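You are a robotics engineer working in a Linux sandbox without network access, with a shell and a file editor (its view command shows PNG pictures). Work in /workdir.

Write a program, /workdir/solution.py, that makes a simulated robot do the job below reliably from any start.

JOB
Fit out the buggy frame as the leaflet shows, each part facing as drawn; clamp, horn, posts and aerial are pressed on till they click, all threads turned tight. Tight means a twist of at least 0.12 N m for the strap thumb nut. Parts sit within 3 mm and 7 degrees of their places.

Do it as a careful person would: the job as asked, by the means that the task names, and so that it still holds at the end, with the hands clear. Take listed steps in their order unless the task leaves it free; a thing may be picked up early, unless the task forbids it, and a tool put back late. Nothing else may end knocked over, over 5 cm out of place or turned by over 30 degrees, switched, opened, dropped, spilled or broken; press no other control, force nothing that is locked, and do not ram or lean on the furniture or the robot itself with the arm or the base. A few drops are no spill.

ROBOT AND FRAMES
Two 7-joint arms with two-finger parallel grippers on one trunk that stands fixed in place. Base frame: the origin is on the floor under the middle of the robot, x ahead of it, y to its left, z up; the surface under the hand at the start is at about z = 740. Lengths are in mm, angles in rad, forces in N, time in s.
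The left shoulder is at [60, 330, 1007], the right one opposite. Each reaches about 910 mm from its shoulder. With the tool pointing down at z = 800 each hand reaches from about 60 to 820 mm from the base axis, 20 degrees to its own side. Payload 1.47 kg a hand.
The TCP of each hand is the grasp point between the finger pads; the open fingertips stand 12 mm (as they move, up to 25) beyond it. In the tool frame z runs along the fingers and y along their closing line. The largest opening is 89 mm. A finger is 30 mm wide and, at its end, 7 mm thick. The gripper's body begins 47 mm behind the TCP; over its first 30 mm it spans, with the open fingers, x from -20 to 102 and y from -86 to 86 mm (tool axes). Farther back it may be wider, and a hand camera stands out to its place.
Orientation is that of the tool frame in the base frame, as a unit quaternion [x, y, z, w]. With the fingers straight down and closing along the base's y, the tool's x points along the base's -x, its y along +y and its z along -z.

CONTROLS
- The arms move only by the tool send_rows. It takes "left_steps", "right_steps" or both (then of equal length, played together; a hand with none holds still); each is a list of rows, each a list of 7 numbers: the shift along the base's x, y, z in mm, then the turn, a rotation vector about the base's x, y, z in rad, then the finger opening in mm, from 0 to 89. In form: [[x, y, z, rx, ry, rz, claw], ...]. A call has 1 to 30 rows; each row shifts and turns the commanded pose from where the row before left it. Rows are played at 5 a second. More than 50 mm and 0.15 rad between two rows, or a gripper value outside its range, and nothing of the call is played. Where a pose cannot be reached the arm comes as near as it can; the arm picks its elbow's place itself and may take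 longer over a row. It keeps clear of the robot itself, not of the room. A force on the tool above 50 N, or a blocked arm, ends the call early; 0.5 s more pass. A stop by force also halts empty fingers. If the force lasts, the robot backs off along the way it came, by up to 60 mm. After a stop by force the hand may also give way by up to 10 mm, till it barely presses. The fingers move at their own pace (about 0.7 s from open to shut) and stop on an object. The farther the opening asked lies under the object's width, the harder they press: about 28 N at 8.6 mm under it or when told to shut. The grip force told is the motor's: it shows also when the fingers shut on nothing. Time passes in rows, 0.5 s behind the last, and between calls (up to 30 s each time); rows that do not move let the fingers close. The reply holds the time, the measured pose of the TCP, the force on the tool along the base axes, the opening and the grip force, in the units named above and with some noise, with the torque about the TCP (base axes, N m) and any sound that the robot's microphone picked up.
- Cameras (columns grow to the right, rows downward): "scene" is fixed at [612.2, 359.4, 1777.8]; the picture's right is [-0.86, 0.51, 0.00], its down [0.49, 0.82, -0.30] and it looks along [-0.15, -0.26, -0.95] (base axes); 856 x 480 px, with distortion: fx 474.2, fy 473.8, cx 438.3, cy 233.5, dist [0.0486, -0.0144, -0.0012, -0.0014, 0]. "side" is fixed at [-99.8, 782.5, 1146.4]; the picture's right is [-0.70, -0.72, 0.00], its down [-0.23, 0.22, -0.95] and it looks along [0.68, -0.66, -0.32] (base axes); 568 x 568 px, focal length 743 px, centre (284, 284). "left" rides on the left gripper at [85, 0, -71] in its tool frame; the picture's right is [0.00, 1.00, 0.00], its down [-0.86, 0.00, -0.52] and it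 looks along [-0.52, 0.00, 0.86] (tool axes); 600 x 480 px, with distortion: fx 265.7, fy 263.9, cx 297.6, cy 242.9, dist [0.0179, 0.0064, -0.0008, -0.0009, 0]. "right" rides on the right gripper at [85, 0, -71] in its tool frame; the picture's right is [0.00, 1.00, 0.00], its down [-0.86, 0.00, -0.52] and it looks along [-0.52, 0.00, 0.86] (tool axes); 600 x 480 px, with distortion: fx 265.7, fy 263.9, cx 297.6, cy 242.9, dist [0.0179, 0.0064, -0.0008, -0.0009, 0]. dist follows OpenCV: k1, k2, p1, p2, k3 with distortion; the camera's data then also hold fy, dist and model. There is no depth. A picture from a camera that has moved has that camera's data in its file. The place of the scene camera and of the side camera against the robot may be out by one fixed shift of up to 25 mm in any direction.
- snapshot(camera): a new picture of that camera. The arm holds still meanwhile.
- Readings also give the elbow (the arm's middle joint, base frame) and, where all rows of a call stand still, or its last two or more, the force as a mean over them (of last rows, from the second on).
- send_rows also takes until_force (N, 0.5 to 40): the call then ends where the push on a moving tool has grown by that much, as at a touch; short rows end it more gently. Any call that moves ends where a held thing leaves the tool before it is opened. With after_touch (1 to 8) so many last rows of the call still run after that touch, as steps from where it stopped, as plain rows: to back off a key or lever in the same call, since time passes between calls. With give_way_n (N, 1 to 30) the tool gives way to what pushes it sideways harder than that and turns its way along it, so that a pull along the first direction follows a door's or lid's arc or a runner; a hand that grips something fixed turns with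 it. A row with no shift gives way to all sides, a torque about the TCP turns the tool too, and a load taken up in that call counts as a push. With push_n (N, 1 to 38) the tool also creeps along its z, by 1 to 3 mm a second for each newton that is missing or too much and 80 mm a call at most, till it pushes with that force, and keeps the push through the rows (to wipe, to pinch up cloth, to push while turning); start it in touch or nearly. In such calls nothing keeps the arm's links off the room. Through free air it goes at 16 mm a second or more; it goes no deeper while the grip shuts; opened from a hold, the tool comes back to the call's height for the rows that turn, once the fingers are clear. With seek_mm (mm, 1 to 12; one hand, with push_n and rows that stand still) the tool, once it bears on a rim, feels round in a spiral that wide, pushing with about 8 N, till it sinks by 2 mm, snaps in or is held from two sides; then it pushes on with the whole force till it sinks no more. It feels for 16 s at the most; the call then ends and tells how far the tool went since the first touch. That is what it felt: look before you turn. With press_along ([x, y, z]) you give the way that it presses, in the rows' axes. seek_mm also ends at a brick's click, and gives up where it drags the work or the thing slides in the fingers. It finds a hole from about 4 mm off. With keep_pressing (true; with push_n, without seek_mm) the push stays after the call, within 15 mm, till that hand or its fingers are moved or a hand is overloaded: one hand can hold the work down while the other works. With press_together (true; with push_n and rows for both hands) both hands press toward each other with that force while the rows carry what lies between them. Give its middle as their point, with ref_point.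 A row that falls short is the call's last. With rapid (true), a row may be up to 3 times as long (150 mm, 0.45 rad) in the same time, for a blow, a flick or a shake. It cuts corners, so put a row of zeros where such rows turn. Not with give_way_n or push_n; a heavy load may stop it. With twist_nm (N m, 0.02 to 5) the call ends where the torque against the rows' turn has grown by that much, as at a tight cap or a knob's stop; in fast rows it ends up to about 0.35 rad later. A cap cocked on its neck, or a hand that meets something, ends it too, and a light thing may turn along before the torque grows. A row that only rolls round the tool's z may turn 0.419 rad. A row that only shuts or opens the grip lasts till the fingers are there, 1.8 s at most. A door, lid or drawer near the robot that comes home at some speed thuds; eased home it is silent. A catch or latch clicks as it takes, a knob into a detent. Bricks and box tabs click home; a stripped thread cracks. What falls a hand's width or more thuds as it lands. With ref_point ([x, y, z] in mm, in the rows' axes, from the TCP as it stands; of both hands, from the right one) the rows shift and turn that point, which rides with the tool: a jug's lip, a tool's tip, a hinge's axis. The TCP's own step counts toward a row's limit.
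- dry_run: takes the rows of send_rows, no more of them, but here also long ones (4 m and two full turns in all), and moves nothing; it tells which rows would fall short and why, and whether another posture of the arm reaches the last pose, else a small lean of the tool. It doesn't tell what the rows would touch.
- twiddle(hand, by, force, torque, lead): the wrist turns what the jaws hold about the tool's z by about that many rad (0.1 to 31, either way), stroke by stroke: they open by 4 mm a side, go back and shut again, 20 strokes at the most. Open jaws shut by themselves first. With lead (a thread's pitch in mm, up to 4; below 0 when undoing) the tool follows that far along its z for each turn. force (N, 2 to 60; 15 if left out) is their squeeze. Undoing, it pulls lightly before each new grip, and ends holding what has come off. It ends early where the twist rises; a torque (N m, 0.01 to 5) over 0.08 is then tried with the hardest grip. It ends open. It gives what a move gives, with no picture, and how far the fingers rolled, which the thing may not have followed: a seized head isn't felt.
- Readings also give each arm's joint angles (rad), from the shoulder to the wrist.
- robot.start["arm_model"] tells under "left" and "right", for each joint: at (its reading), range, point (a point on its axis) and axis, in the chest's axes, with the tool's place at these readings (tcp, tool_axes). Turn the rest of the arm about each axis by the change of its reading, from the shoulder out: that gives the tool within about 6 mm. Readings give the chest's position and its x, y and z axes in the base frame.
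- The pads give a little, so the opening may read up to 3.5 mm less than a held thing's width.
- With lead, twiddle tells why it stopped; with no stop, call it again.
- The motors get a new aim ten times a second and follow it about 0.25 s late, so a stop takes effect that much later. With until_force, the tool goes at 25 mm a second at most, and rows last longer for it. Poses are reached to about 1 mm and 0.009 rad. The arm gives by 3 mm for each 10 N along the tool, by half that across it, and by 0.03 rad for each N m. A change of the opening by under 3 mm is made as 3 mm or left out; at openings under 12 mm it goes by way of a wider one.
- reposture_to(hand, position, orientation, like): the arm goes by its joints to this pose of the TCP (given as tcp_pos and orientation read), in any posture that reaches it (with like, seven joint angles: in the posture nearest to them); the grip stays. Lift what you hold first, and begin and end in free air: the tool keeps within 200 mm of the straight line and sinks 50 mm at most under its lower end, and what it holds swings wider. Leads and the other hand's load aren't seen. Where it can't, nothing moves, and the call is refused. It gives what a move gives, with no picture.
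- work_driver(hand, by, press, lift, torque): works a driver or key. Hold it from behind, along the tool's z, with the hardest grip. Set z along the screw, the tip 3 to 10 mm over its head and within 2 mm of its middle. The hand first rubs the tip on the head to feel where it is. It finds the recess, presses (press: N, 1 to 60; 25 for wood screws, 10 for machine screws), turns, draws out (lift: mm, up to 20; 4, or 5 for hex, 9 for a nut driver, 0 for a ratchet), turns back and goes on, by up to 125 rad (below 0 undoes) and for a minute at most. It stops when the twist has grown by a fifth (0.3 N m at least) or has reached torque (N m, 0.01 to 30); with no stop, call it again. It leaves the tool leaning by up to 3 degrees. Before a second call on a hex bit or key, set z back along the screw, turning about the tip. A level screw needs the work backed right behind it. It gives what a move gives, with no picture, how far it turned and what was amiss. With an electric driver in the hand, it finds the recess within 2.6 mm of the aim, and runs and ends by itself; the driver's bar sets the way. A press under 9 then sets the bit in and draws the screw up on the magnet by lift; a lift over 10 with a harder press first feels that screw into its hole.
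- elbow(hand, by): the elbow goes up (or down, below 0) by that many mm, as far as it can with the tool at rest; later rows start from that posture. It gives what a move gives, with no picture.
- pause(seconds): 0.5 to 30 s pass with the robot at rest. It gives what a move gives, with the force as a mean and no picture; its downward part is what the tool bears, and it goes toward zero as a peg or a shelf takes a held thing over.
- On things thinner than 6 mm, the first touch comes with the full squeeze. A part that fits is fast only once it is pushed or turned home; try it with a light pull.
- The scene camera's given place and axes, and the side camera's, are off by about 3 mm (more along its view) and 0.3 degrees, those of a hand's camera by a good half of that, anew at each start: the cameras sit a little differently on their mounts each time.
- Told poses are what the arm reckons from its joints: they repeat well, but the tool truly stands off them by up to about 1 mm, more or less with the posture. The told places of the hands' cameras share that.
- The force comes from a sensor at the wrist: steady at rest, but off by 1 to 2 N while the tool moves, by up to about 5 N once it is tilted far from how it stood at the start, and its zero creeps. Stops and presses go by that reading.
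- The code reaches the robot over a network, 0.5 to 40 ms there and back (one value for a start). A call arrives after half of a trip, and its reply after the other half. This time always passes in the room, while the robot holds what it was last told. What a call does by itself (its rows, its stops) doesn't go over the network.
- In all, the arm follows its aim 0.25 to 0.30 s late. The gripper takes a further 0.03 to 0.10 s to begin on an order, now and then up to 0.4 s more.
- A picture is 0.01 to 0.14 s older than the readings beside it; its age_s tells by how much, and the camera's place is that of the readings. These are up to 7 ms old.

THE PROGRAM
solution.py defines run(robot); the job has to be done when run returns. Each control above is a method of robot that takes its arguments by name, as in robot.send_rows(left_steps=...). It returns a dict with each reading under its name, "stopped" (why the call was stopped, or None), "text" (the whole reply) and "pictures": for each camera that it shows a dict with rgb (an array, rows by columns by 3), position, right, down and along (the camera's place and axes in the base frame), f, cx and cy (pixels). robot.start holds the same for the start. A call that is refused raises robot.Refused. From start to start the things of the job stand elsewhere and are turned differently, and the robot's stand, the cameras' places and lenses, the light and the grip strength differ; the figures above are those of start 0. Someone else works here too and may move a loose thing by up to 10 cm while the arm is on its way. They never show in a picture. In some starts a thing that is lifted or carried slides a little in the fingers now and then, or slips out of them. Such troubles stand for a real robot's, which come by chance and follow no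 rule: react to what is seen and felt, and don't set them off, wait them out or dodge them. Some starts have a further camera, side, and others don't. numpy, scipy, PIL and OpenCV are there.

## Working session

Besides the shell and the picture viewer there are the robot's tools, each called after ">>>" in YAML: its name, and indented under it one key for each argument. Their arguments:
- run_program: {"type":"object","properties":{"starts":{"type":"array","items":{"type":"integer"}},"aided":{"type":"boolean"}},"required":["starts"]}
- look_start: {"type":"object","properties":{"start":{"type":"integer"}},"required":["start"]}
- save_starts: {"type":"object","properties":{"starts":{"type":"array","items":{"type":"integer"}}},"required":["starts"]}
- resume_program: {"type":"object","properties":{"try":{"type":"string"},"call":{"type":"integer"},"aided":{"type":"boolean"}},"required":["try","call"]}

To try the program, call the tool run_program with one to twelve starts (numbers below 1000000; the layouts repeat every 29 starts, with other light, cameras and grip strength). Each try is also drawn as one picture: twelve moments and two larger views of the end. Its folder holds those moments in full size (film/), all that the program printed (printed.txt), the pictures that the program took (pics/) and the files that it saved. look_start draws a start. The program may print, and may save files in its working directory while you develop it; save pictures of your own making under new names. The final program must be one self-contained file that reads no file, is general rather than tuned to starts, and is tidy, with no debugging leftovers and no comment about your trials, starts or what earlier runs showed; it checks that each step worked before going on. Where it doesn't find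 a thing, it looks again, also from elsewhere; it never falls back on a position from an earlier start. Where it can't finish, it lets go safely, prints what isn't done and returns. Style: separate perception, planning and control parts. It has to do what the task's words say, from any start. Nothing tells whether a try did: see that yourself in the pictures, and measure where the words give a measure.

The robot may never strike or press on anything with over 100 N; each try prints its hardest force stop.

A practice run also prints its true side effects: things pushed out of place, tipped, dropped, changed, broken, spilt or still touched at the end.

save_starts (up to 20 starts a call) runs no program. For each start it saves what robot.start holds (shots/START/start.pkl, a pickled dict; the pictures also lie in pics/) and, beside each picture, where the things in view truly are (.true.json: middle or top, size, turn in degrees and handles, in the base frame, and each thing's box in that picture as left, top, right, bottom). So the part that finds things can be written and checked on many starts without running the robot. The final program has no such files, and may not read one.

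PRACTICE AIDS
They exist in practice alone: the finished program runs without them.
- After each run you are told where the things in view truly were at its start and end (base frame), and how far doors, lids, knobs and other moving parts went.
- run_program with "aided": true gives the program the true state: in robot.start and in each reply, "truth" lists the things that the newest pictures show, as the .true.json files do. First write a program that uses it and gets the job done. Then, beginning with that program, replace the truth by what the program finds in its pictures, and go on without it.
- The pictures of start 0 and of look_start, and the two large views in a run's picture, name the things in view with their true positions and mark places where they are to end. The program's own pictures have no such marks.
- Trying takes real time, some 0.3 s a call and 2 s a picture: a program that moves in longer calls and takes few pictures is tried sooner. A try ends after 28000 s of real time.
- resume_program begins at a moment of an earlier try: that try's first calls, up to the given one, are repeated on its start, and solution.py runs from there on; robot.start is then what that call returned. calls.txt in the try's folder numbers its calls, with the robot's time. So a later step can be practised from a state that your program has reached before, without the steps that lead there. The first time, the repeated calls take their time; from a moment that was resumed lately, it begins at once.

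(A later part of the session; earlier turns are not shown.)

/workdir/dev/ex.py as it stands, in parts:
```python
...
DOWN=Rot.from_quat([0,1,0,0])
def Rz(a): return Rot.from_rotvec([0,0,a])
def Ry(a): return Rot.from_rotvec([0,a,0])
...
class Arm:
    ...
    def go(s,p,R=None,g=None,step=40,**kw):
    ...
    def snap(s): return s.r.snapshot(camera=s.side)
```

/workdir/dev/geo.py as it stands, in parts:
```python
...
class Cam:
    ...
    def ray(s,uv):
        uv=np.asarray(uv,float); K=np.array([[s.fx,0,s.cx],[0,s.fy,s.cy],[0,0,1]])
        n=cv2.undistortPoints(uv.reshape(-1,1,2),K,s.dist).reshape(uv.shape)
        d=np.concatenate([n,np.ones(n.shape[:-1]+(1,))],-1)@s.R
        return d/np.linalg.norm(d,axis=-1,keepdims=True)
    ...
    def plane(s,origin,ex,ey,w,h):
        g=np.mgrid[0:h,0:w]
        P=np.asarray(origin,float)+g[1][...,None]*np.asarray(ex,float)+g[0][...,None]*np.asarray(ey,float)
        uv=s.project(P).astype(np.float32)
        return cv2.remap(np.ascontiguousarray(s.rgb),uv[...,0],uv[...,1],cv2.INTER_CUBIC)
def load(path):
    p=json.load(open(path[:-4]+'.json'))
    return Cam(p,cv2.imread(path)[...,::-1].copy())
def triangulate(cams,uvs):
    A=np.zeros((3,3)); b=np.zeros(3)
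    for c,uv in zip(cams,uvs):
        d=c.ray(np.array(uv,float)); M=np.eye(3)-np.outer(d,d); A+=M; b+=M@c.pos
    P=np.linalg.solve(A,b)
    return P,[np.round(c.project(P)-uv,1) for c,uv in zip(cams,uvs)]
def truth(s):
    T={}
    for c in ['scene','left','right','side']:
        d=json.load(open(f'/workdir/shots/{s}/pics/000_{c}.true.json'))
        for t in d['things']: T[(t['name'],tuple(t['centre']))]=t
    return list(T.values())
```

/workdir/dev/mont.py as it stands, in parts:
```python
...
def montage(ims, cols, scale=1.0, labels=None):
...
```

View /workdir/out/m1.png

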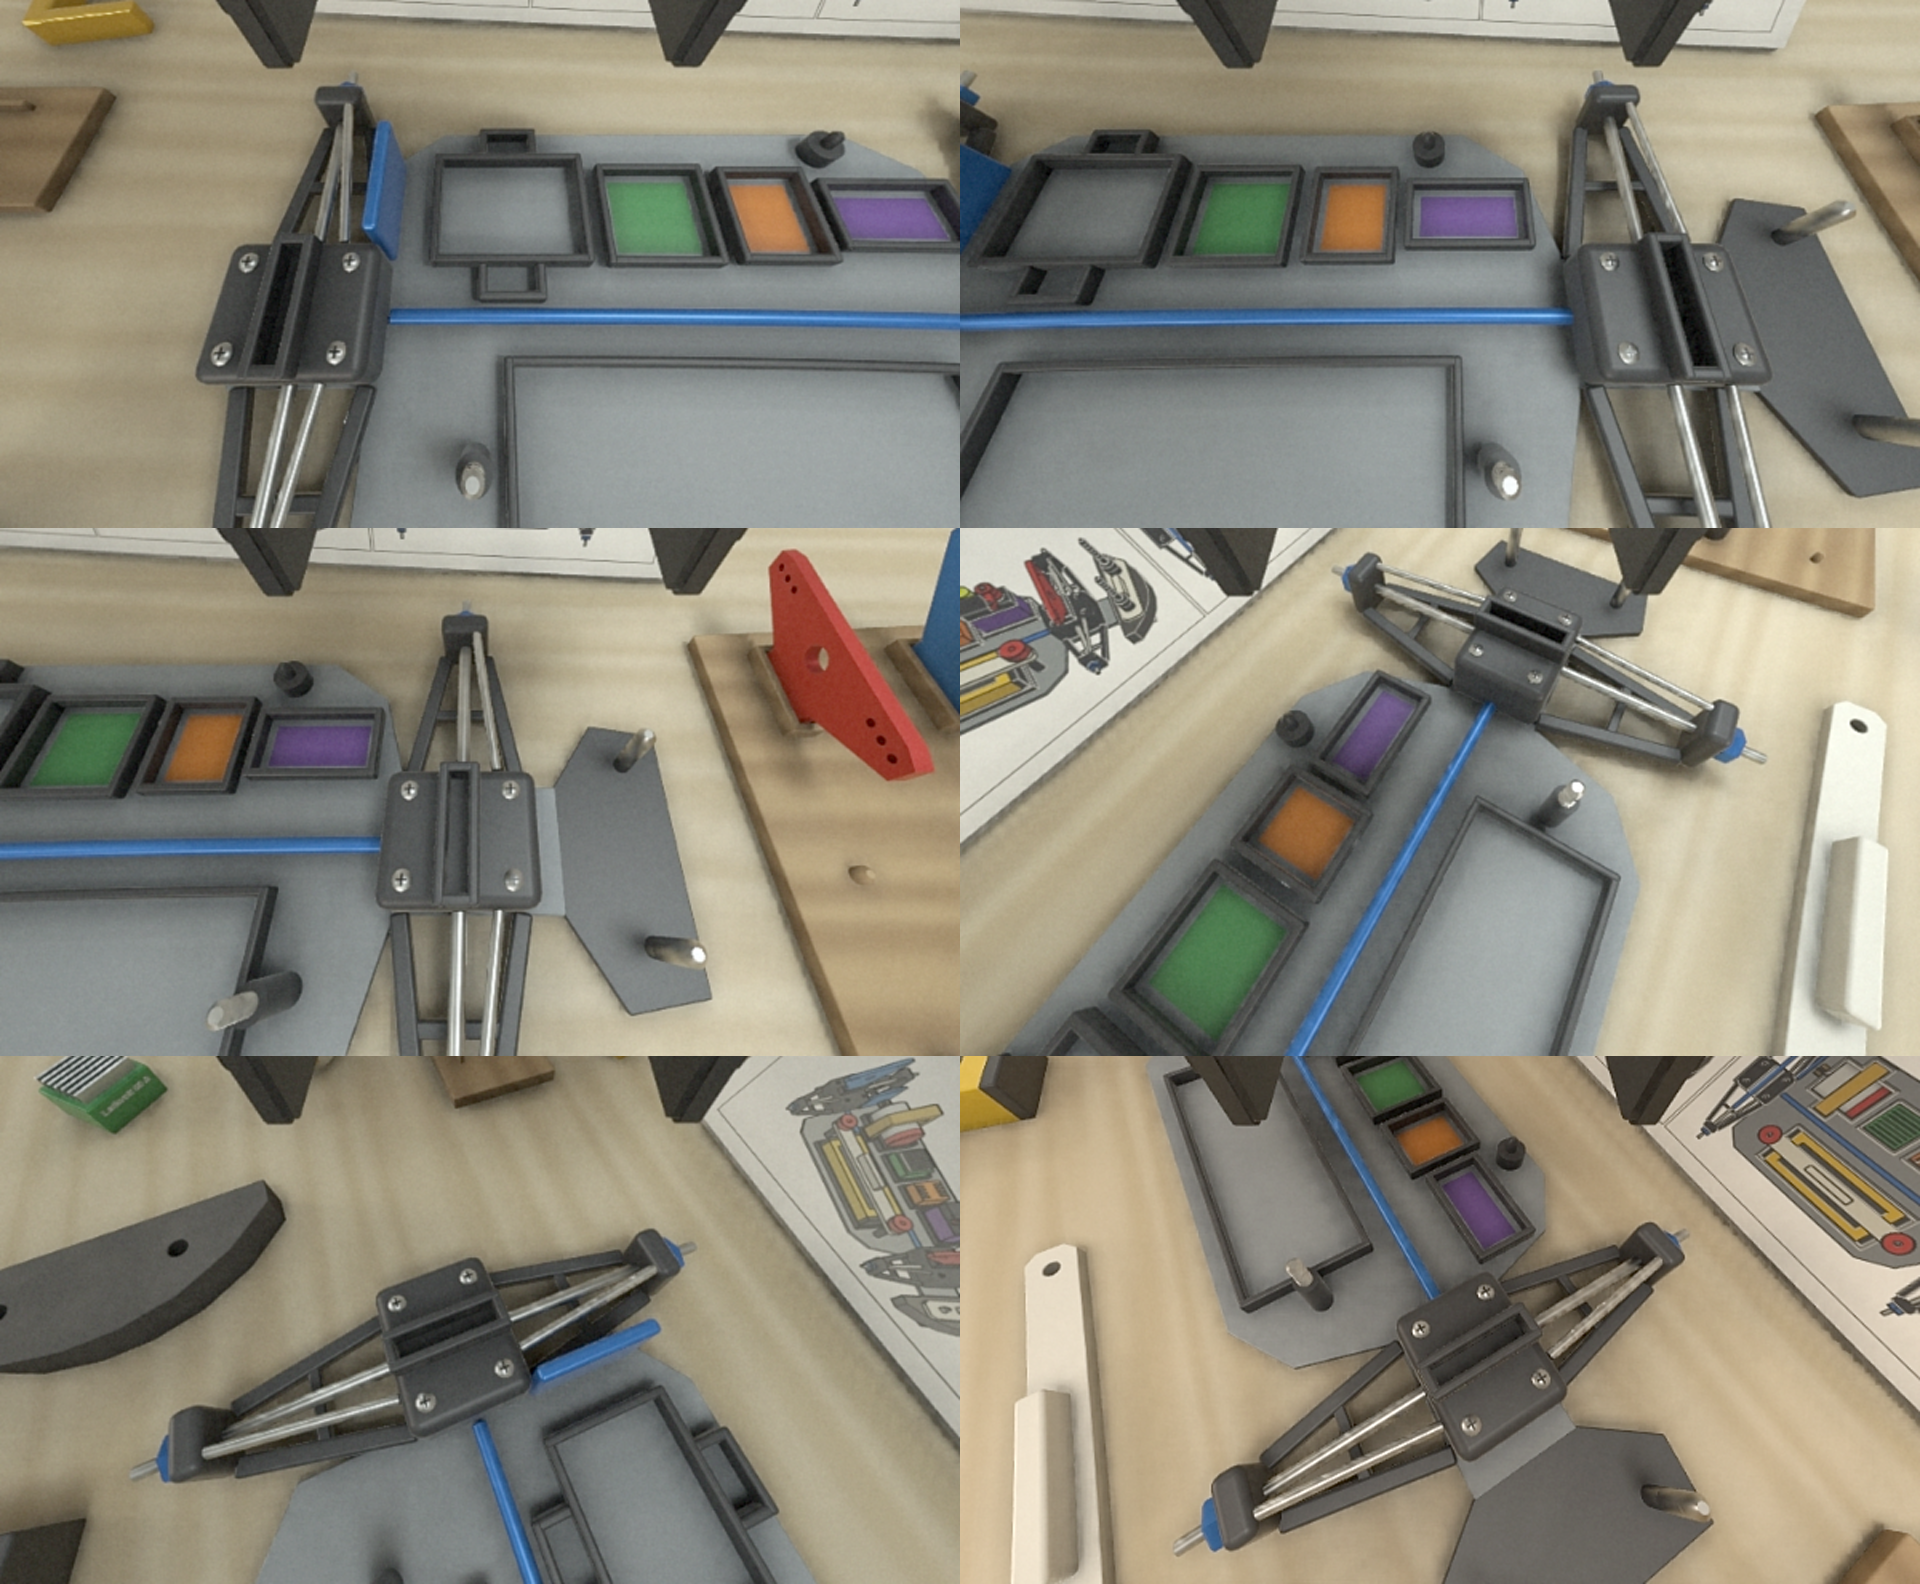

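```bash
cd /workdir; cat > solution.py <<'EOF'
import sys; sys.path.insert(0,'/workdir/dev')
from ex import *
def view(A,c,yaw,tilt,h,off):
    # target c lies off mm to the camera side of the tool axis, tool h above it
    R=Rz(yaw)*Ry(-tilt)*DOWN
    p=np.array(c,float)-R.apply([off,0,h])
    A.go(p,R); A.snap()
def run(robot):
    t0=time.time()
    L=Arm(robot,'left'); Rr=Arm(robot,'right')
    T={}
    for t in robot.start['truth']: T.setdefault(t['name'],[]).append(t)
    print([ (k,len(v)) for k,v in T.items()])
    Rr.go([400,-400,1050])
    for name in ['buggy motor','speed controller','receiver','front buffer','drive pack','buffer brace']:
        c=T[name][0]['centre']
        for yaw,tilt,h,off in [(0,0,45,60),(0,0.7,70,20),(0.8,0.5,60,30),(1.6,0,45,60),(1.6,0.7,70,20),(2.4,0.5,60,30),(3.1,0,50,30)]:
            view(L,c,yaw,tilt,h,off)
        L.go(L.p+[0,0,60],Rz(1.5)*DOWN); L.go(L.p,DOWN)
    c=T['motor clamp'][0]['centre']
    L.go([600,380,900])
    for yaw,tilt,h,off in [(0,0.3,55,50),(0.2,0.9,80,20),(-0.4,0.5,60,30)]: view(L,c,yaw,tilt,h,off)
    L.go([500,300,900],DOWN)
    r=robot.dry_run(left_steps=[[100,-270,-60,0,0,-1.2,89],[0,100,0,0,0,0,89]]); print(r)
    L.go([450,450,1000],DOWN)
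    for c in [T['steering servo'][0]['centre'],T['servo horn'][0]['centre'],[361,15,746],T['pack strap'][0]['centre']]:
        Rr.go([c[0],c[1],900],DOWN)
        for yaw,tilt,h,off in [(0,0,40,60),(0,0.8,70,20),(-0.8,0.5,55,30),(-1.6,0,40,60),(-1.6,0.5,60,20),(-2.4,0.3,70,30)]:
            view(Rr,c,yaw,tilt,h,off)
        Rr.go(Rr.p+[0,0,60],Rz(-1.5)*DOWN); Rr.go(Rr.p,DOWN)
    Rr.go([500,-180,950])
    for c,views in [([524,-179,778],[(0,0,110,40),(0,0.8,110,20),(0.7,0.8,120,20),(-0.7,0.8,120,20),(-1.4,0.8,120,20)]),([638,-173,770],[(-1.5,0.5,130,10),(-1.5,0.9,110,10),(-0.8,0.5,130,20),(0,0,120,60),(0.8,0.5,130,20),(1.4,0.9,130,10)])]:
        for v in views: 
            Rr.go([Rr.p[0],Rr.p[1],930]); view(Rr,c,*v)
    Rr.go([450,-100,950],DOWN)
    # finger geometry
    for g in [89,70,50,30,15,0]:
        L.go([430,330,900] ,DOWN,g); L.go(L.p); L.snap()
    L.go([640,330,800],DOWN)
    for g in [89,70,50,30,15,0]:
        L.go([640,350,780] ,DOWN,g); L.go(L.p)
        r=L.go([640,350,740],step=2,until_force=3); print(g,r['left_opening'],r['left_tcp_pos'],r['left_contact_force'])
        L.go([640,350,780])
    print(r['text'])
    print(time.time()-t0)
EOF
sed -i 's/L.go(\[640,350,780\] ,DOWN,g)/L.go([560,340,780] ,DOWN,g)/; s/L.go(\[640,350,740\]/L.go([560,340,740]/; s/L.go(\[640,350,780\])/L.go([560,340,780])/; s/L.go(\[640,330,800\],DOWN)/L.go([560,340,830],DOWN,0)/' solution.py; sed -i 's/560,340/570,318/g' solution.py
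```

```text
(no output)
```

>>> run_program:
  starts: [0]
  aided: true

```text
start 0: the program ran to its end; ended at 284 s after 245 calls; force stops 0; side effects: none; picture: runs/006_start0/film.png
truly, at the start (base frame, mm): buggy motor middle [557.0, 420.0, 758.0], turned 94.0 degrees; speed controller middle [462.0, 416.0, 751.0], turned 44.0 degrees; receiver middle [356.0, 371.0, 749.0], turned -46.0 degrees; steering servo middle [397.0, -137.0, 762.0], turned -110.0 degrees; drive pack middle [393.0, 224.0, 751.0], turned 168.0 degrees; pack strap middle [453.0, 13.0, 749.0], turned -92.0 degrees; front buffer middle [470.0, 301.0, 749.0], turned -86.0 degrees; buffer brace middle [355.0, 111.0, 748.0], turned 163.0 degrees; short red damper stay middle [636.0, -145.0, 767.0], turned -87.0 degrees; tall blue damper stay middle [639.0, -201.0, 774.0], turned -87.0 degrees; motor clamp middle [740.0, 376.0, 748.0], turned 102.0 degrees; strap thumb nut middle [361.0, 15.0, 746.0], turned 72.0 degrees; body post middle [524.0, -149.0, 778.0], turned -87.0 degrees; strap thumb nut middle [771.0, -178.0, 746.0], turned -18.0 degrees; body post middle [527.0, -209.0, 778.0], turned -87.0 degrees; servo horn middle [397.0, -30.0, 746.0], turned 104.0 degrees
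truly, at the end (base frame, mm): buggy motor middle [557.0, 420.0, 758.0], turned 94.0 degrees; speed controller middle [462.0, 416.0, 751.0], turned 44.0 degrees; receiver middle [356.0, 371.0, 749.0], turned -46.0 degrees; steering servo middle [397.0, -137.0, 762.0], turned -110.0 degrees; drive pack middle [393.0, 224.0, 751.0], turned 168.0 degrees; pack strap middle [453.0, 13.0, 749.0], turned -92.0 degrees; front buffer middle [470.0, 301.0, 749.0], turned -86.0 degrees; buffer brace middle [355.0, 111.0, 748.0], turned 163.0 degrees; short red damper stay middle [636.0, -145.0, 767.0], turned -87.0 degrees; tall blue damper stay middle [639.0, -201.0, 774.0], turned -87.0 degrees; motor clamp middle [740.0, 376.0, 748.0], turned 102.0 degrees; strap thumb nut middle [361.0, 15.0, 746.0], turned 72.0 degrees; body post middle [524.0, -149.0, 778.0], turned -87.0 degrees; strap thumb nut middle [771.0, -178.0, 746.0], turned -18.0 degrees; body post middle [527.0, -209.0, 778.0], turned -87.0 degrees; servo horn middle [397.0, -30.0, 746.0], turned 104.0 degrees
.3  925.3] None
SHORT left [570 318 740] [571.6 316.7 752.8] stopped in row 17 (left hand): the force on the tool changed by as much as was asked; the commanded pose now lies on the row's line, as far along as the tool got
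89 88.8 [571.6, 316.7, 752.8] [-0.2, 0.1, 0.2]
SHORT left [570 318 740] [569.6 317.9 759. ] stopped in row 12 (left hand): the force on the tool changed by as much as was asked; the commanded pose now lies on the row's line, as far along as the tool got
70 69.9 [569.6, 317.9, 759.0] [-0.4, -0.3, 0.9]
SHORT left [570 318 740] [570.3 318.7 763. ] stopped in row 10 (left hand): the force on the tool changed by as much as was asked; the commanded pose now lies on the row's line, as far along as the tool got
50 50.0 [570.3, 318.7, 763.0] [-0.7, -0.2, 0.8]
SHORT left [570 318 740] [569.9 317.2 765. ] stopped in row 9 (left hand): the force on the tool changed by as much as was asked; the commanded pose now lies on the row's line, as far along as the tool got
30 30.0 [569.9, 317.2, 765.0] [0.0, -0.4, 0.9]
SHORT left [570 318 740] [569.9 317.7 765.3] stopped in row 10 (left hand): the force on the tool changed by as much as was asked; the commanded pose now lies on the row's line, as far along as the tool got
15 14.8 [569.9, 317.7, 765.3] [-0.6, -0.3, 0.9]
SHORT left [570 318 740] [570.  318.5 764.4] stopped in row 10 (left hand): the force on the tool changed by as much as was asked; the commanded pose now lies on the row's line, as far along as the tool got
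0 0.0 [570.0, 318.5, 764.4] [-0.6, -0.1, 0.6]
clock: 283.7
left_tcp_pos: [570.0, 318.5, 764.4]
left_orientation: [0.002, 1.0, 0.0, 0.004]
left_contact_force: [-0.6, -0.1, 0.6]
left_torque: [0.0, -0.04, 0.0]
left_opening: 0.0
left_grasp_force: 22.6
left_joint angles: [2.04, -1.164, -1.806, 1.99, -1.279, 1.203, -2.36]
left_elbow: [228.9, 551.0, 1112.0]
right_tcp_pos: [449.3, -100.3, 949.7]
right_orientation: [-0.003, 1.0, -0.003, 0.0]
right_contact_force: [0.2, 0.6, -0.1]
right_torque: [-0.1, 0.03, 0.0]
right_opening: 88.8
right_grasp_force: 0.2
right_joint angles: [-0.752, 1.292, 1.925, 2.026, -1.159, 1.754, -1.784]
right_elbow: [296.0, -482.9, 1105.2]
left joints allow a turn about the tool's z of: [0.698, -6.109]
chest position: [-0.1, 0.1, 1007.0]
chest axes: [[1.0, 0.0, 0.0], [0.0, 1.0, 0.0], [0.0, 0.0, 1.0]]
stopped in row 10 (left hand): the force on the tool changed by as much as was asked; the commanded pose now lies on the row's line, as far along as the tool got
169.35138273239136
```

```bash
cd /workdir; head -c 2500 runs/006_start0/printed.txt
python3 - <<'EOF'
import sys,glob; sys.path.insert(0,'dev')
from geo import *; from mont import montage
fs=sorted(glob.glob('runs/006_start0/pics/*.png'))[4:]
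T=truth(0)
def crop(c,P,rad,size=300):
    d=np.array(P)-c.pos; D=np.linalg.norm(d); d/=D
    r=-c.R[0]-d*(-c.R[0]@d); r/=np.linalg.norm(r); dn=np.cross(d,r); k=2*rad/size
    im=c.plane(np.array(P)-r*rad-dn*rad,r*k,dn*k,size,size)[...,::-1]
    return np.clip(255*(im/255.)**0.75,0,255).astype(np.uint8)
ims=[];lab=[]
for i,(name,rad) in enumerate([('buggy motor',42),('speed controller',30),('receiver',26),('front buffer',66),('drive pack',72),('buffer brace',50)]):
    P=[t for t in T if t['name']==name][0]['centre']
    for j in (0,1,2,4,5,6):
        f=fs[i*7+j]; ims.append(crop(load(f),P,rad)); lab.append(f[-13:-4])
cv2.imwrite('out/m1.png',montage(ims,6,1,lab))
ims=[];lab=[]
for j in range(3):
    f=fs[42+j]; ims.append(crop(load(f),[740,376,748],42)); lab.append(f[-13:-4])
for j in (0,1,3):
    f=fs[45+j]; ims.append(crop(load(f),[397,-137,762],35)); lab.append(f[-13:-4])
for i,(P,rad) in enumerate([([397,-30,746],22),([361,15,746],18)]):
  for j in range(6):
    f=fs[51+6*i+j]; ims.append(crop(load(f),P,rad)); lab.append(f[-13:-4])
for j in (0,1,3):
    f=fs[63+j]; ims.append(crop(load(f),[453,13,749],92)); lab.append(f[-13:-4])
for j in (1,2,3):
    f=fs[69+j]; ims.append(crop(load(f),[524,-149,778],38)); lab.append(f[-13:-4])
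for j in (0,1,4,5):
    f=fs[74+j]; ims.append(crop(load(f),[638,-173,775],58)); lab.append(f[-13:-4])
for j in (1,3):
    f=fs[69+j]; ims.append(crop(load(f),[576,-200,805],65)); lab.append(f[-13:-4])
cv2.imwrite('out/m2.png',montage(ims,6,1,lab))
EOF
```

```text
[('buggy motor', 1), ('speed controller', 1), ('receiver', 1), ('steering servo', 1), ('drive pack', 1), ('pack strap', 1), ('front buffer', 1), ('buffer brace', 1), ('short red damper stay', 1), ('tall blue damper stay', 1), ('motor clamp', 1), ('strap thumb nut', 2), ('body post', 2), ('servo horn', 1)]
SHORT left [326. 371. 815.] [332.5 369.1 815. ] None
{'stopped': None, 'text': 'left hand would fall short: row 1, 2 (row 1: joint 7 at its end (1 is at the shoulder); short by 32.0 mm and 0.14 rad; another posture of the arm reaches the last pose)', 'left hand would fall short': 'row 1, 2 (row 1: joint 7 at its end (1 is at the shoulder); short by 32.0 mm and 0.14 rad; another posture of the arm reaches the last pose)', 'truth': [{'name': 'buggy motor', 'centre': [557.0, 420.0, 758.0], 'size': [63.0, 36.0, 36.0], 'yaw': 94.0, 'tilt': 0, 'foot_top_z': [740.0, 776.0]}, {'name': 'speed controller', 'centre': [462.0, 416.0, 751.0], 'size': [34.0, 32.0, 23.0], 'yaw': 44.0, 'tilt': 0, 'foot_top_z': [740.0, 763.0]}, {'name': 'receiver', 'centre': [356.0, 371.0, 749.0], 'size': [26.0, 30.0, 18.0], 'yaw': -46.0, 'tilt': 0, 'foot_top_z': [740.0, 758.0]}, {'name': 'steering servo', 'centre': [397.0, -137.0, 762.0], 'size': [40.0, 20.0, 44.0], 'yaw': -110.0, 'tilt': 0, 'foot_top_z': [740.0, 783.0]}, {'name': 'drive pack', 'centre': [393.0, 224.0, 751.0], 'size': [132.0, 46.0, 23.0], 'yaw': 168.0, 'tilt': 0, 'foot_top_z': [740.0, 763.0]}, {'name': 'pack strap', 'centre': [453.0, 13.0, 749.0], 'size': [176.0, 18.0, 18.0],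 'yaw': -92.0, 'tilt': 0, 'foot_top_z': [740.0, 758.0]}, {'name': 'front buffer', 'centre': [470.0, 301.0, 749.0], 'size': [41.0, 124.0, 18.0], 'yaw': -86.0, 'tilt': 0, 'foot_top_z': [740.0, 758.0]}, {'name': 'buffer brace', 'centre': [355.0, 111.0, 748.0], 'size': [24.0, 90.0, 16.0], 'yaw': 163.0, 'tilt': 0, 'foot_top_z': [740.0, 756.0]}, {'name': 'short red damper stay', 'centre': [636.0, -145.0, 767.0], 'size': [5.0, 84.0, 38.0], 'yaw': -87.0, 'tilt': 0, 'foot_top_z': [748.0, 786.0]}, {'name': 'tall blue damper stay', 'centre': [639.0, -201.0, 774.0], 'size': [5.0, 84.0, 52.0], 'yaw': -87.0, 'tilt': 0, 'foot_top_z': [748.0, 800.0]}, {'name': 'motor clamp', 'centre': [740.0, 376.0, 748.0], 'size': [16.0, 60.0, 46.0], 'yaw': 102.0, 'tilt': 90, 'foot_top_z': [740.0, 756.0]}, {'name': 'strap thumb nut', 'centre': [361.0, 15.0, 746.0], 'size': [22.0, 21.0, 12.0], 'yaw': 72.0, 'tilt': 0, 'foot_top_z': [740.0, 752.0]}, {'name': 'body post', 'centre': [524
```

View /workdir/out/m1.png

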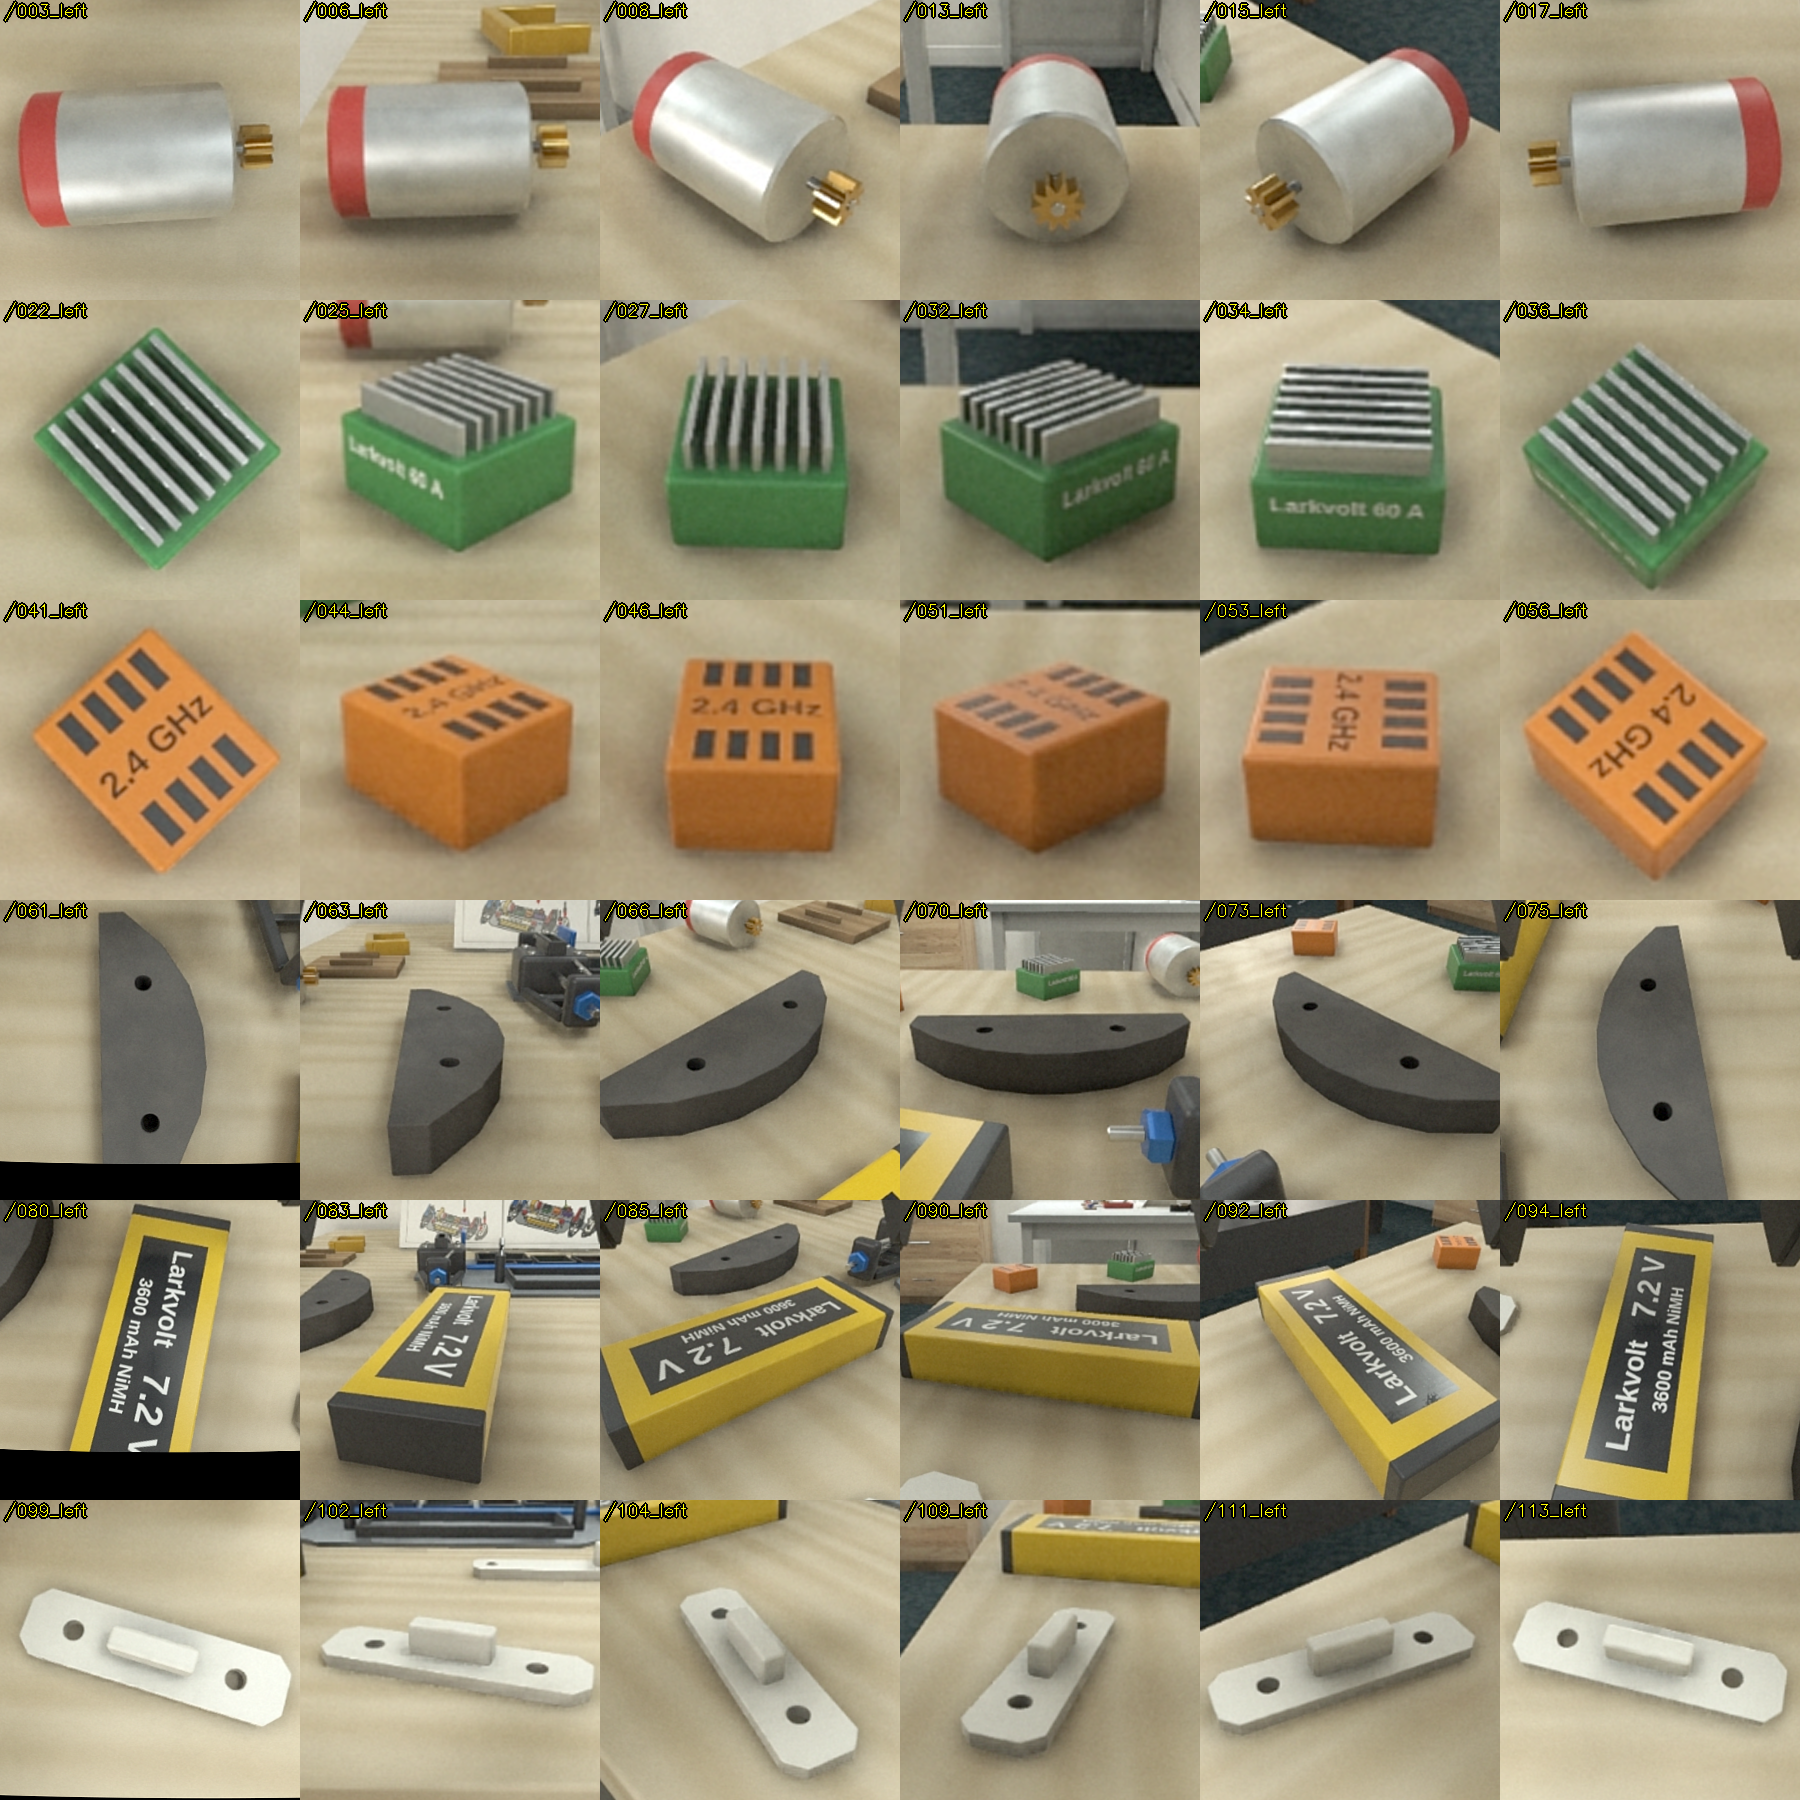

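View /workdir/out/m2.png

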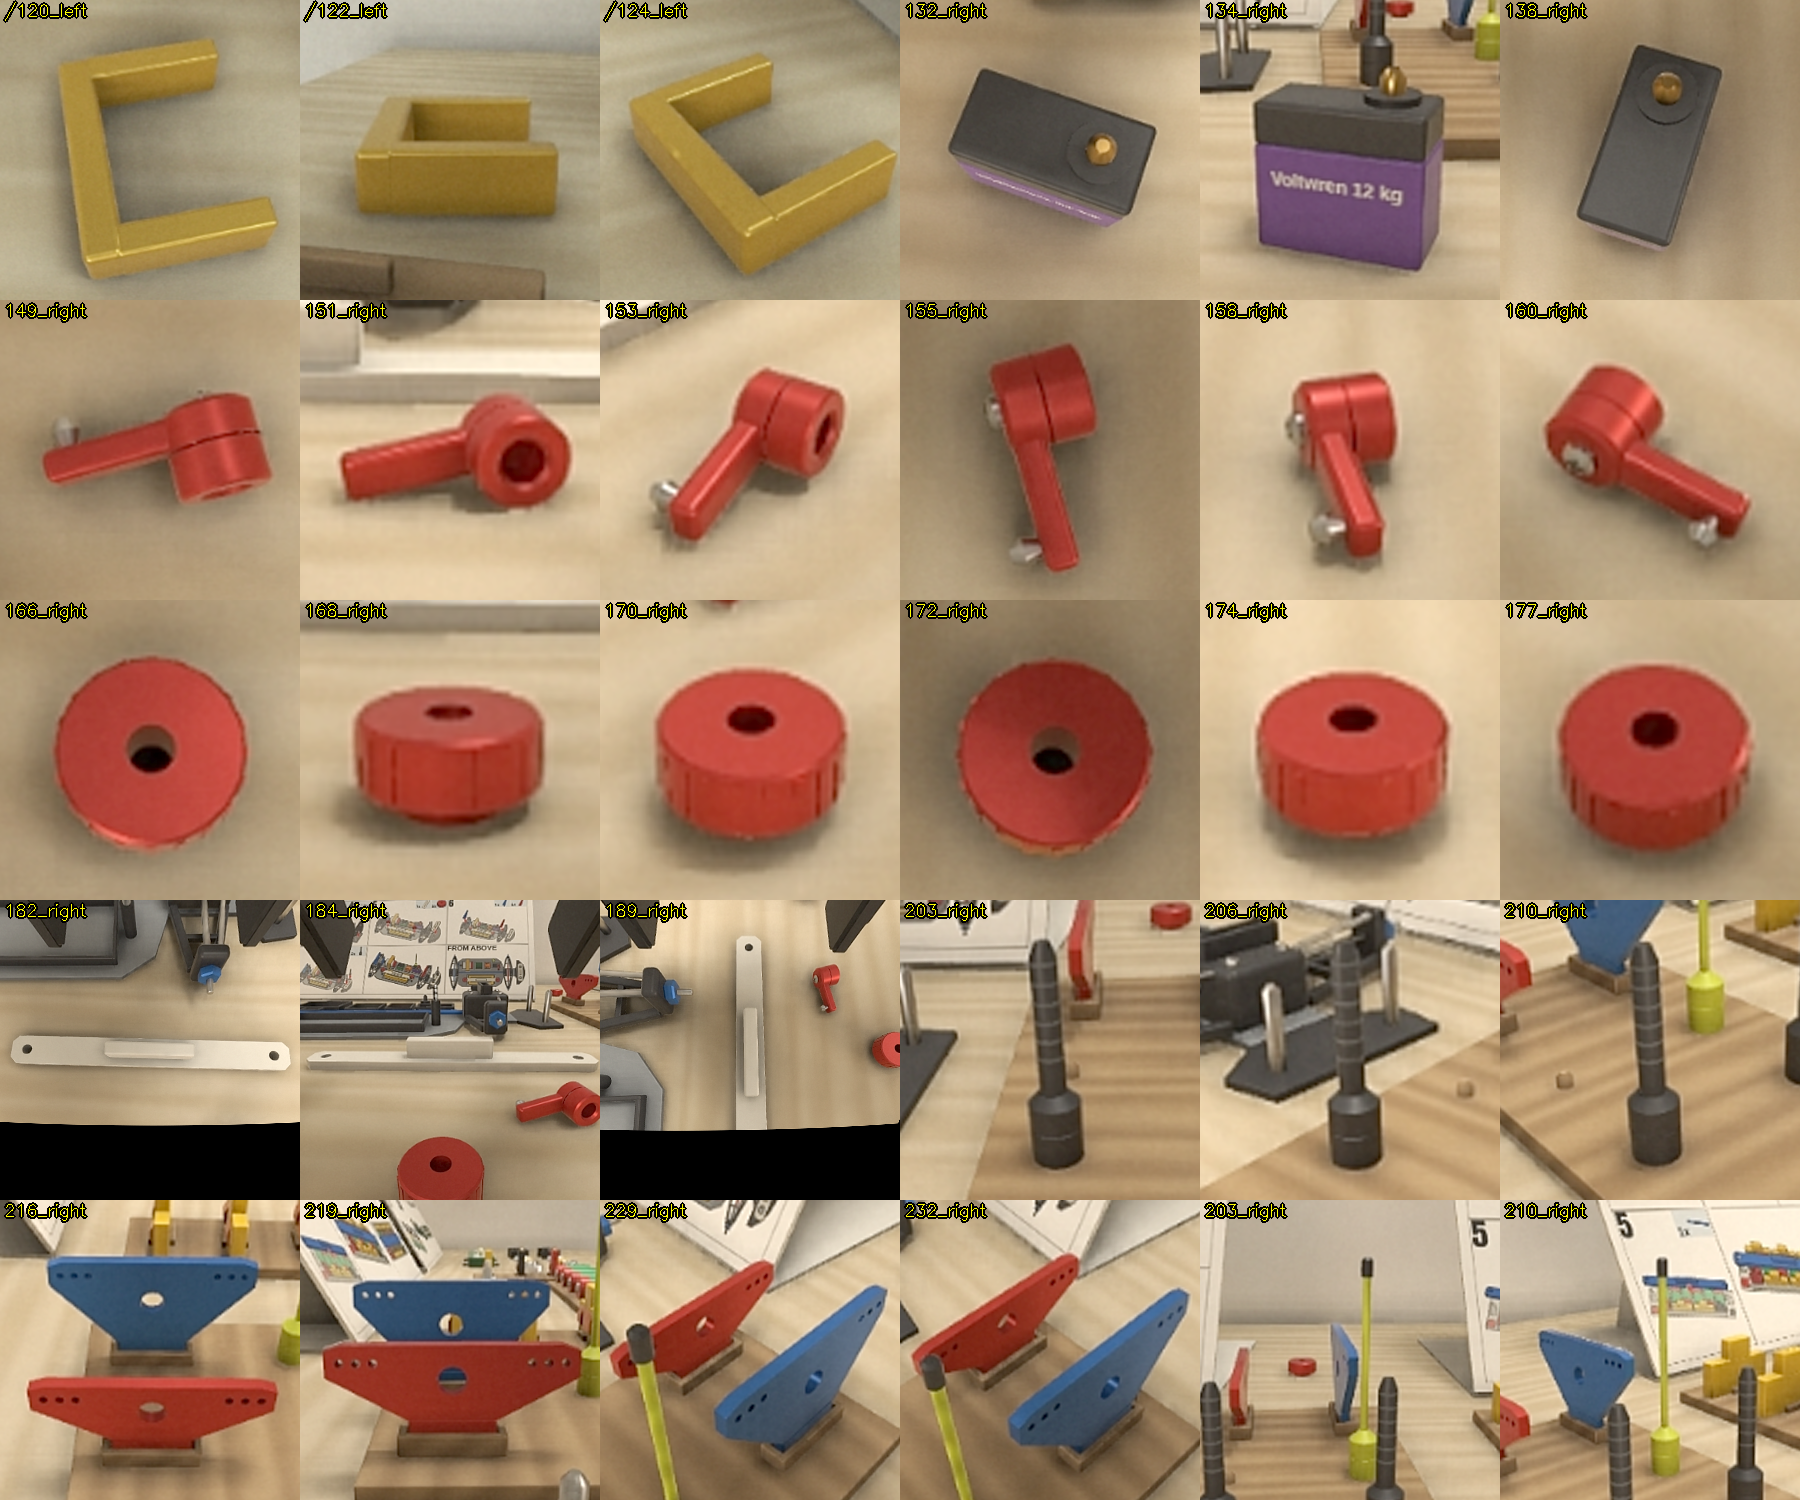

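```bash
cd /workdir
cat > dev/ba.py <<'EOF'
import sys,glob; sys.path.insert(0,'/workdir/dev')
from geo import *
from scipy.spatial.transform import Rotation as Rot
from scipy.optimize import least_squares
import pickle
def matches(fs):
    C=[load(f) for f in fs]
    sift=cv2.SIFT_create(contrastThreshold=0.02,enable_precise_upscale=True)
    m=np.zeros((480,600),np.uint8); m[4:280,4:-4]=255; m[280:400,210:390]=255
    K=[sift.detectAndCompute(cv2.cvtColor(c.rgb,cv2.COLOR_RGB2GRAY),m) for c in C]
    M=[]
    for i in range(len(C)):
        for j in range(i+1,len(C)):
            b=np.linalg.norm(C[i].pos-C[j].pos)
            if b>170 or b<15 or K[i][1] is None or K[j][1] is None: continue
            g=[a for a,b in cv2.BFMatcher().knnMatch(K[i][1],K[j][1],k=2) if a.distance<0.65*b.distance and K[i][0][a.queryIdx].size<10]
            if len(g)<8: continue
            u=np.array([K[i][0][a.queryIdx].pt for a in g]); v=np.array([K[j][0][a.trainIdx].pt for a in g])
            a=C[i].ray(u); b=C[j].ray(v); t=C[j].pos-C[i].pos; n=np.cross(t,a); n/=np.linalg.norm(n,axis=1)[:,None]
            ok=np.abs((n*b).sum(1))<0.03
            if ok.sum()>=8:
                idx=np.where(ok)[0][:60]; M.append((i,j,a[idx]@C[i].R.T,b[idx]@C[j].R.T))
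    return C,M
if __name__=='__main__':
  for side in ['left','right']:
    fs=[f for f in sorted(glob.glob(f'runs/005_start0/pics/*{side}.png')+glob.glob(f'runs/006_start0/pics/*{side}.png')) if '000_' not in f]
    C,M=matches(fs)
    I=np.concatenate([[m[0]]*len(m[2]) for m in M]); J=np.concatenate([[m[1]]*len(m[2]) for m in M])
    A=np.concatenate([m[2] for m in M]); B=np.concatenate([m[3] for m in M])
    R0=np.array([c.R for c in C]); P0=np.array([c.pos for c in C])
    def res(x):
        R=Rot.from_rotvec(x[3:6]/100).as_matrix().T@R0; P=P0+np.einsum('nij,i->nj',R0,x[:3])
        a=np.einsum('nij,ni->nj',R[I],A); b=np.einsum('nij,ni->nj',R[J],B); t=P[J]-P[I]
        n=np.cross(t,a); n/=np.linalg.norm(n,axis=1)[:,None]
        return (n*b).sum(1)*266
    s=least_squares(res,np.zeros(6),loss='cauchy',f_scale=0.5)
    print(side,len(C),len(M),len(I),np.round(s.x,2),np.median(abs(res(s.x*0))),np.median(abs(res(s.x))))
EOF
time python3 dev/ba.py
```

```text
left 78 196 4221 [ 0.16  0.43  3.55  0.06 -0.19  0.41] 0.746965966923715 0.40305661619906463
right 47 76 1740 [ 0.31  0.23  0.56 -0.08 -0.02  0.22] 0.36090483923153344 0.2857502534792551
real	0m11.374s
user	0m15.440s
sys	0m1.229s
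```

```bash
cd /workdir; cat > dev/ortho.py <<'EOF'
import sys,glob; sys.path.insert(0,'/workdir/dev')
from geo import *
def ortho(cams,o,ex,ey,xr,yr,k=5,step=10):
    # picture columns along ex, rows along -ey
    o,ex,ey=[np.array(v,float) for v in (o,ex,ey)]
    w=int((xr[1]-xr[0])*k); h=int((yr[1]-yr[0])*k)
    ims=[]
    for c in cams:
        im=c.plane(o+ex*xr[0]+ey*yr[1],ex/k,-ey/k,w,h)[...,::-1].astype(np.float32)
        im[im.sum(2)==0]=np.nan
        ims.append(im)
    im=np.nan_to_num(np.nanmedian(ims,axis=0))
    im=np.clip(255*(np.maximum(im,0)/255.)**0.7,0,255).astype(np.uint8).copy()
    for x in range(int(np.ceil(xr[0]/step))*step,int(xr[1])+1,step):
        u=int(round((x-xr[0])*k))
        for y in range(int(np.ceil(yr[0]/step))*step,int(yr[1])+1,step):
            v=int(round((yr[1]-y)*k)); cv2.drawMarker(im,(u,v),(255,0,255),cv2.MARKER_CROSS,5)
        if x%(2*step)==0: cv2.putText(im,str(x),(u-10,12),0,0.4,(0,0,255),1)
    for y in range(int(np.ceil(yr[0]/step))*step,int(yr[1])+1,step):
        cv2.putText(im,str(y),(0,int((yr[1]-y)*k)+4),0,0.4,(0,0,255),1)
    return im
EOF
python3 - <<'EOF' 2>/dev/null
import sys,glob; sys.path.insert(0,'dev')
from ortho import *
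L=lambda n: load(f'runs/005_start0/pics/{n}.png')
def px(k,x,y): return (599-(x-960*(k%2))/1.6, 329-(y-528*(k//2))/1.6)
C=[L(n) for n in ['023_left','032_left','036_left','042_left','068_left','109_right']]
def tri(name,*obs):
    P,e=triangulate([C[o[0]] for o in obs],[px(*o) for o in obs]); print(name,np.round(P,1),np.abs(e).max())
tri('front stud tip',(1,1510,486),(2,218,1020),(3,1577,789),(5,1296,1266))
tri('front screw rr',(1,1629,352),(2,401,880),(3,1535,677),(5,1421,1329))
tri('front screw rl',(1,1610,261),(2,409,790),(3,1477,650),(5,1485,1292))
tri('front screw fl',(1,1713,262),(2,510,789),(3,1508,595),(5,1540,1378))
tri('rear screw',(0,336,353),(4,424,1402))
tri('rear screw',(0,350,262),(4,503,1367))
tri('rear screw',(0,248,262),(4,467,1276))
tri('pin r',(2,698,955),(5,1703,1507))
tri('pin l',(2,648,735),(1,1848,207))
tri('aerial',(0,840,136),(1,1432,135),(2,288,666),(3,1288,716))
tri('slot corner',(2,441,763),(1,1647,235),(3,1487,597))
tri('green',(0,607,182),(1,1217,182),(2,65,715))
tri('blue plate',(0,372,228),(4,541,1377))
tri('hub top',(2,465,623),(1,1613,93),(3,1363,575))
EOF
```

```text
front stud tip [540.8  26.1 780.8] 5.7
front screw rr [567.4  -9.  772.7] 2.8
front screw rl [591.4  -8.9 772.8] 2.3
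front screw fl [591.5 -38.7 774. ] 2.3
rear screw [567.  217.9 773.4] 2.3
rear screw [591.4 218.3 772.8] 2.4
rear screw [591.4 248.6 773. ] 2.3
pin r [557.9 -35.4 903.9] 8238430.6
pin l [606.6 -81.6 778.7] 0.2
aerial [642.4  45.2 761.6] 3.3
slot corner [594.7 -18.4 788.5] 6.9
green [627.8 130.2 749. ] 2.3
blue plate [599.5 211.2 780.3] 2.7
hub top [657.3 -24.1 767.8] 3.2
```

```bash
cd /workdir; python3 - <<'EOF' 2>/dev/null
import sys,glob; sys.path.insert(0,'dev')
from ortho import *
fs=sorted(glob.glob('runs/005_start0/pics/*left.png'))[4:]
C=[load(f) for f in fs[:10]]
for c in C:
    c.pos=c.pos+c.R.T@np.array([0.16,0.43,2.0]); c.rgb[285:]=0
ims=[ortho(C,[579.3,104.8,z],[0,-1,0],[1,0,0],(-165,215),(-100,100) if z<745 else (-75,80),k=5) for z in (743,751)]
cv2.imwrite('out/m1.png',np.vstack(ims))
EOF
```

```text
(no output)
```

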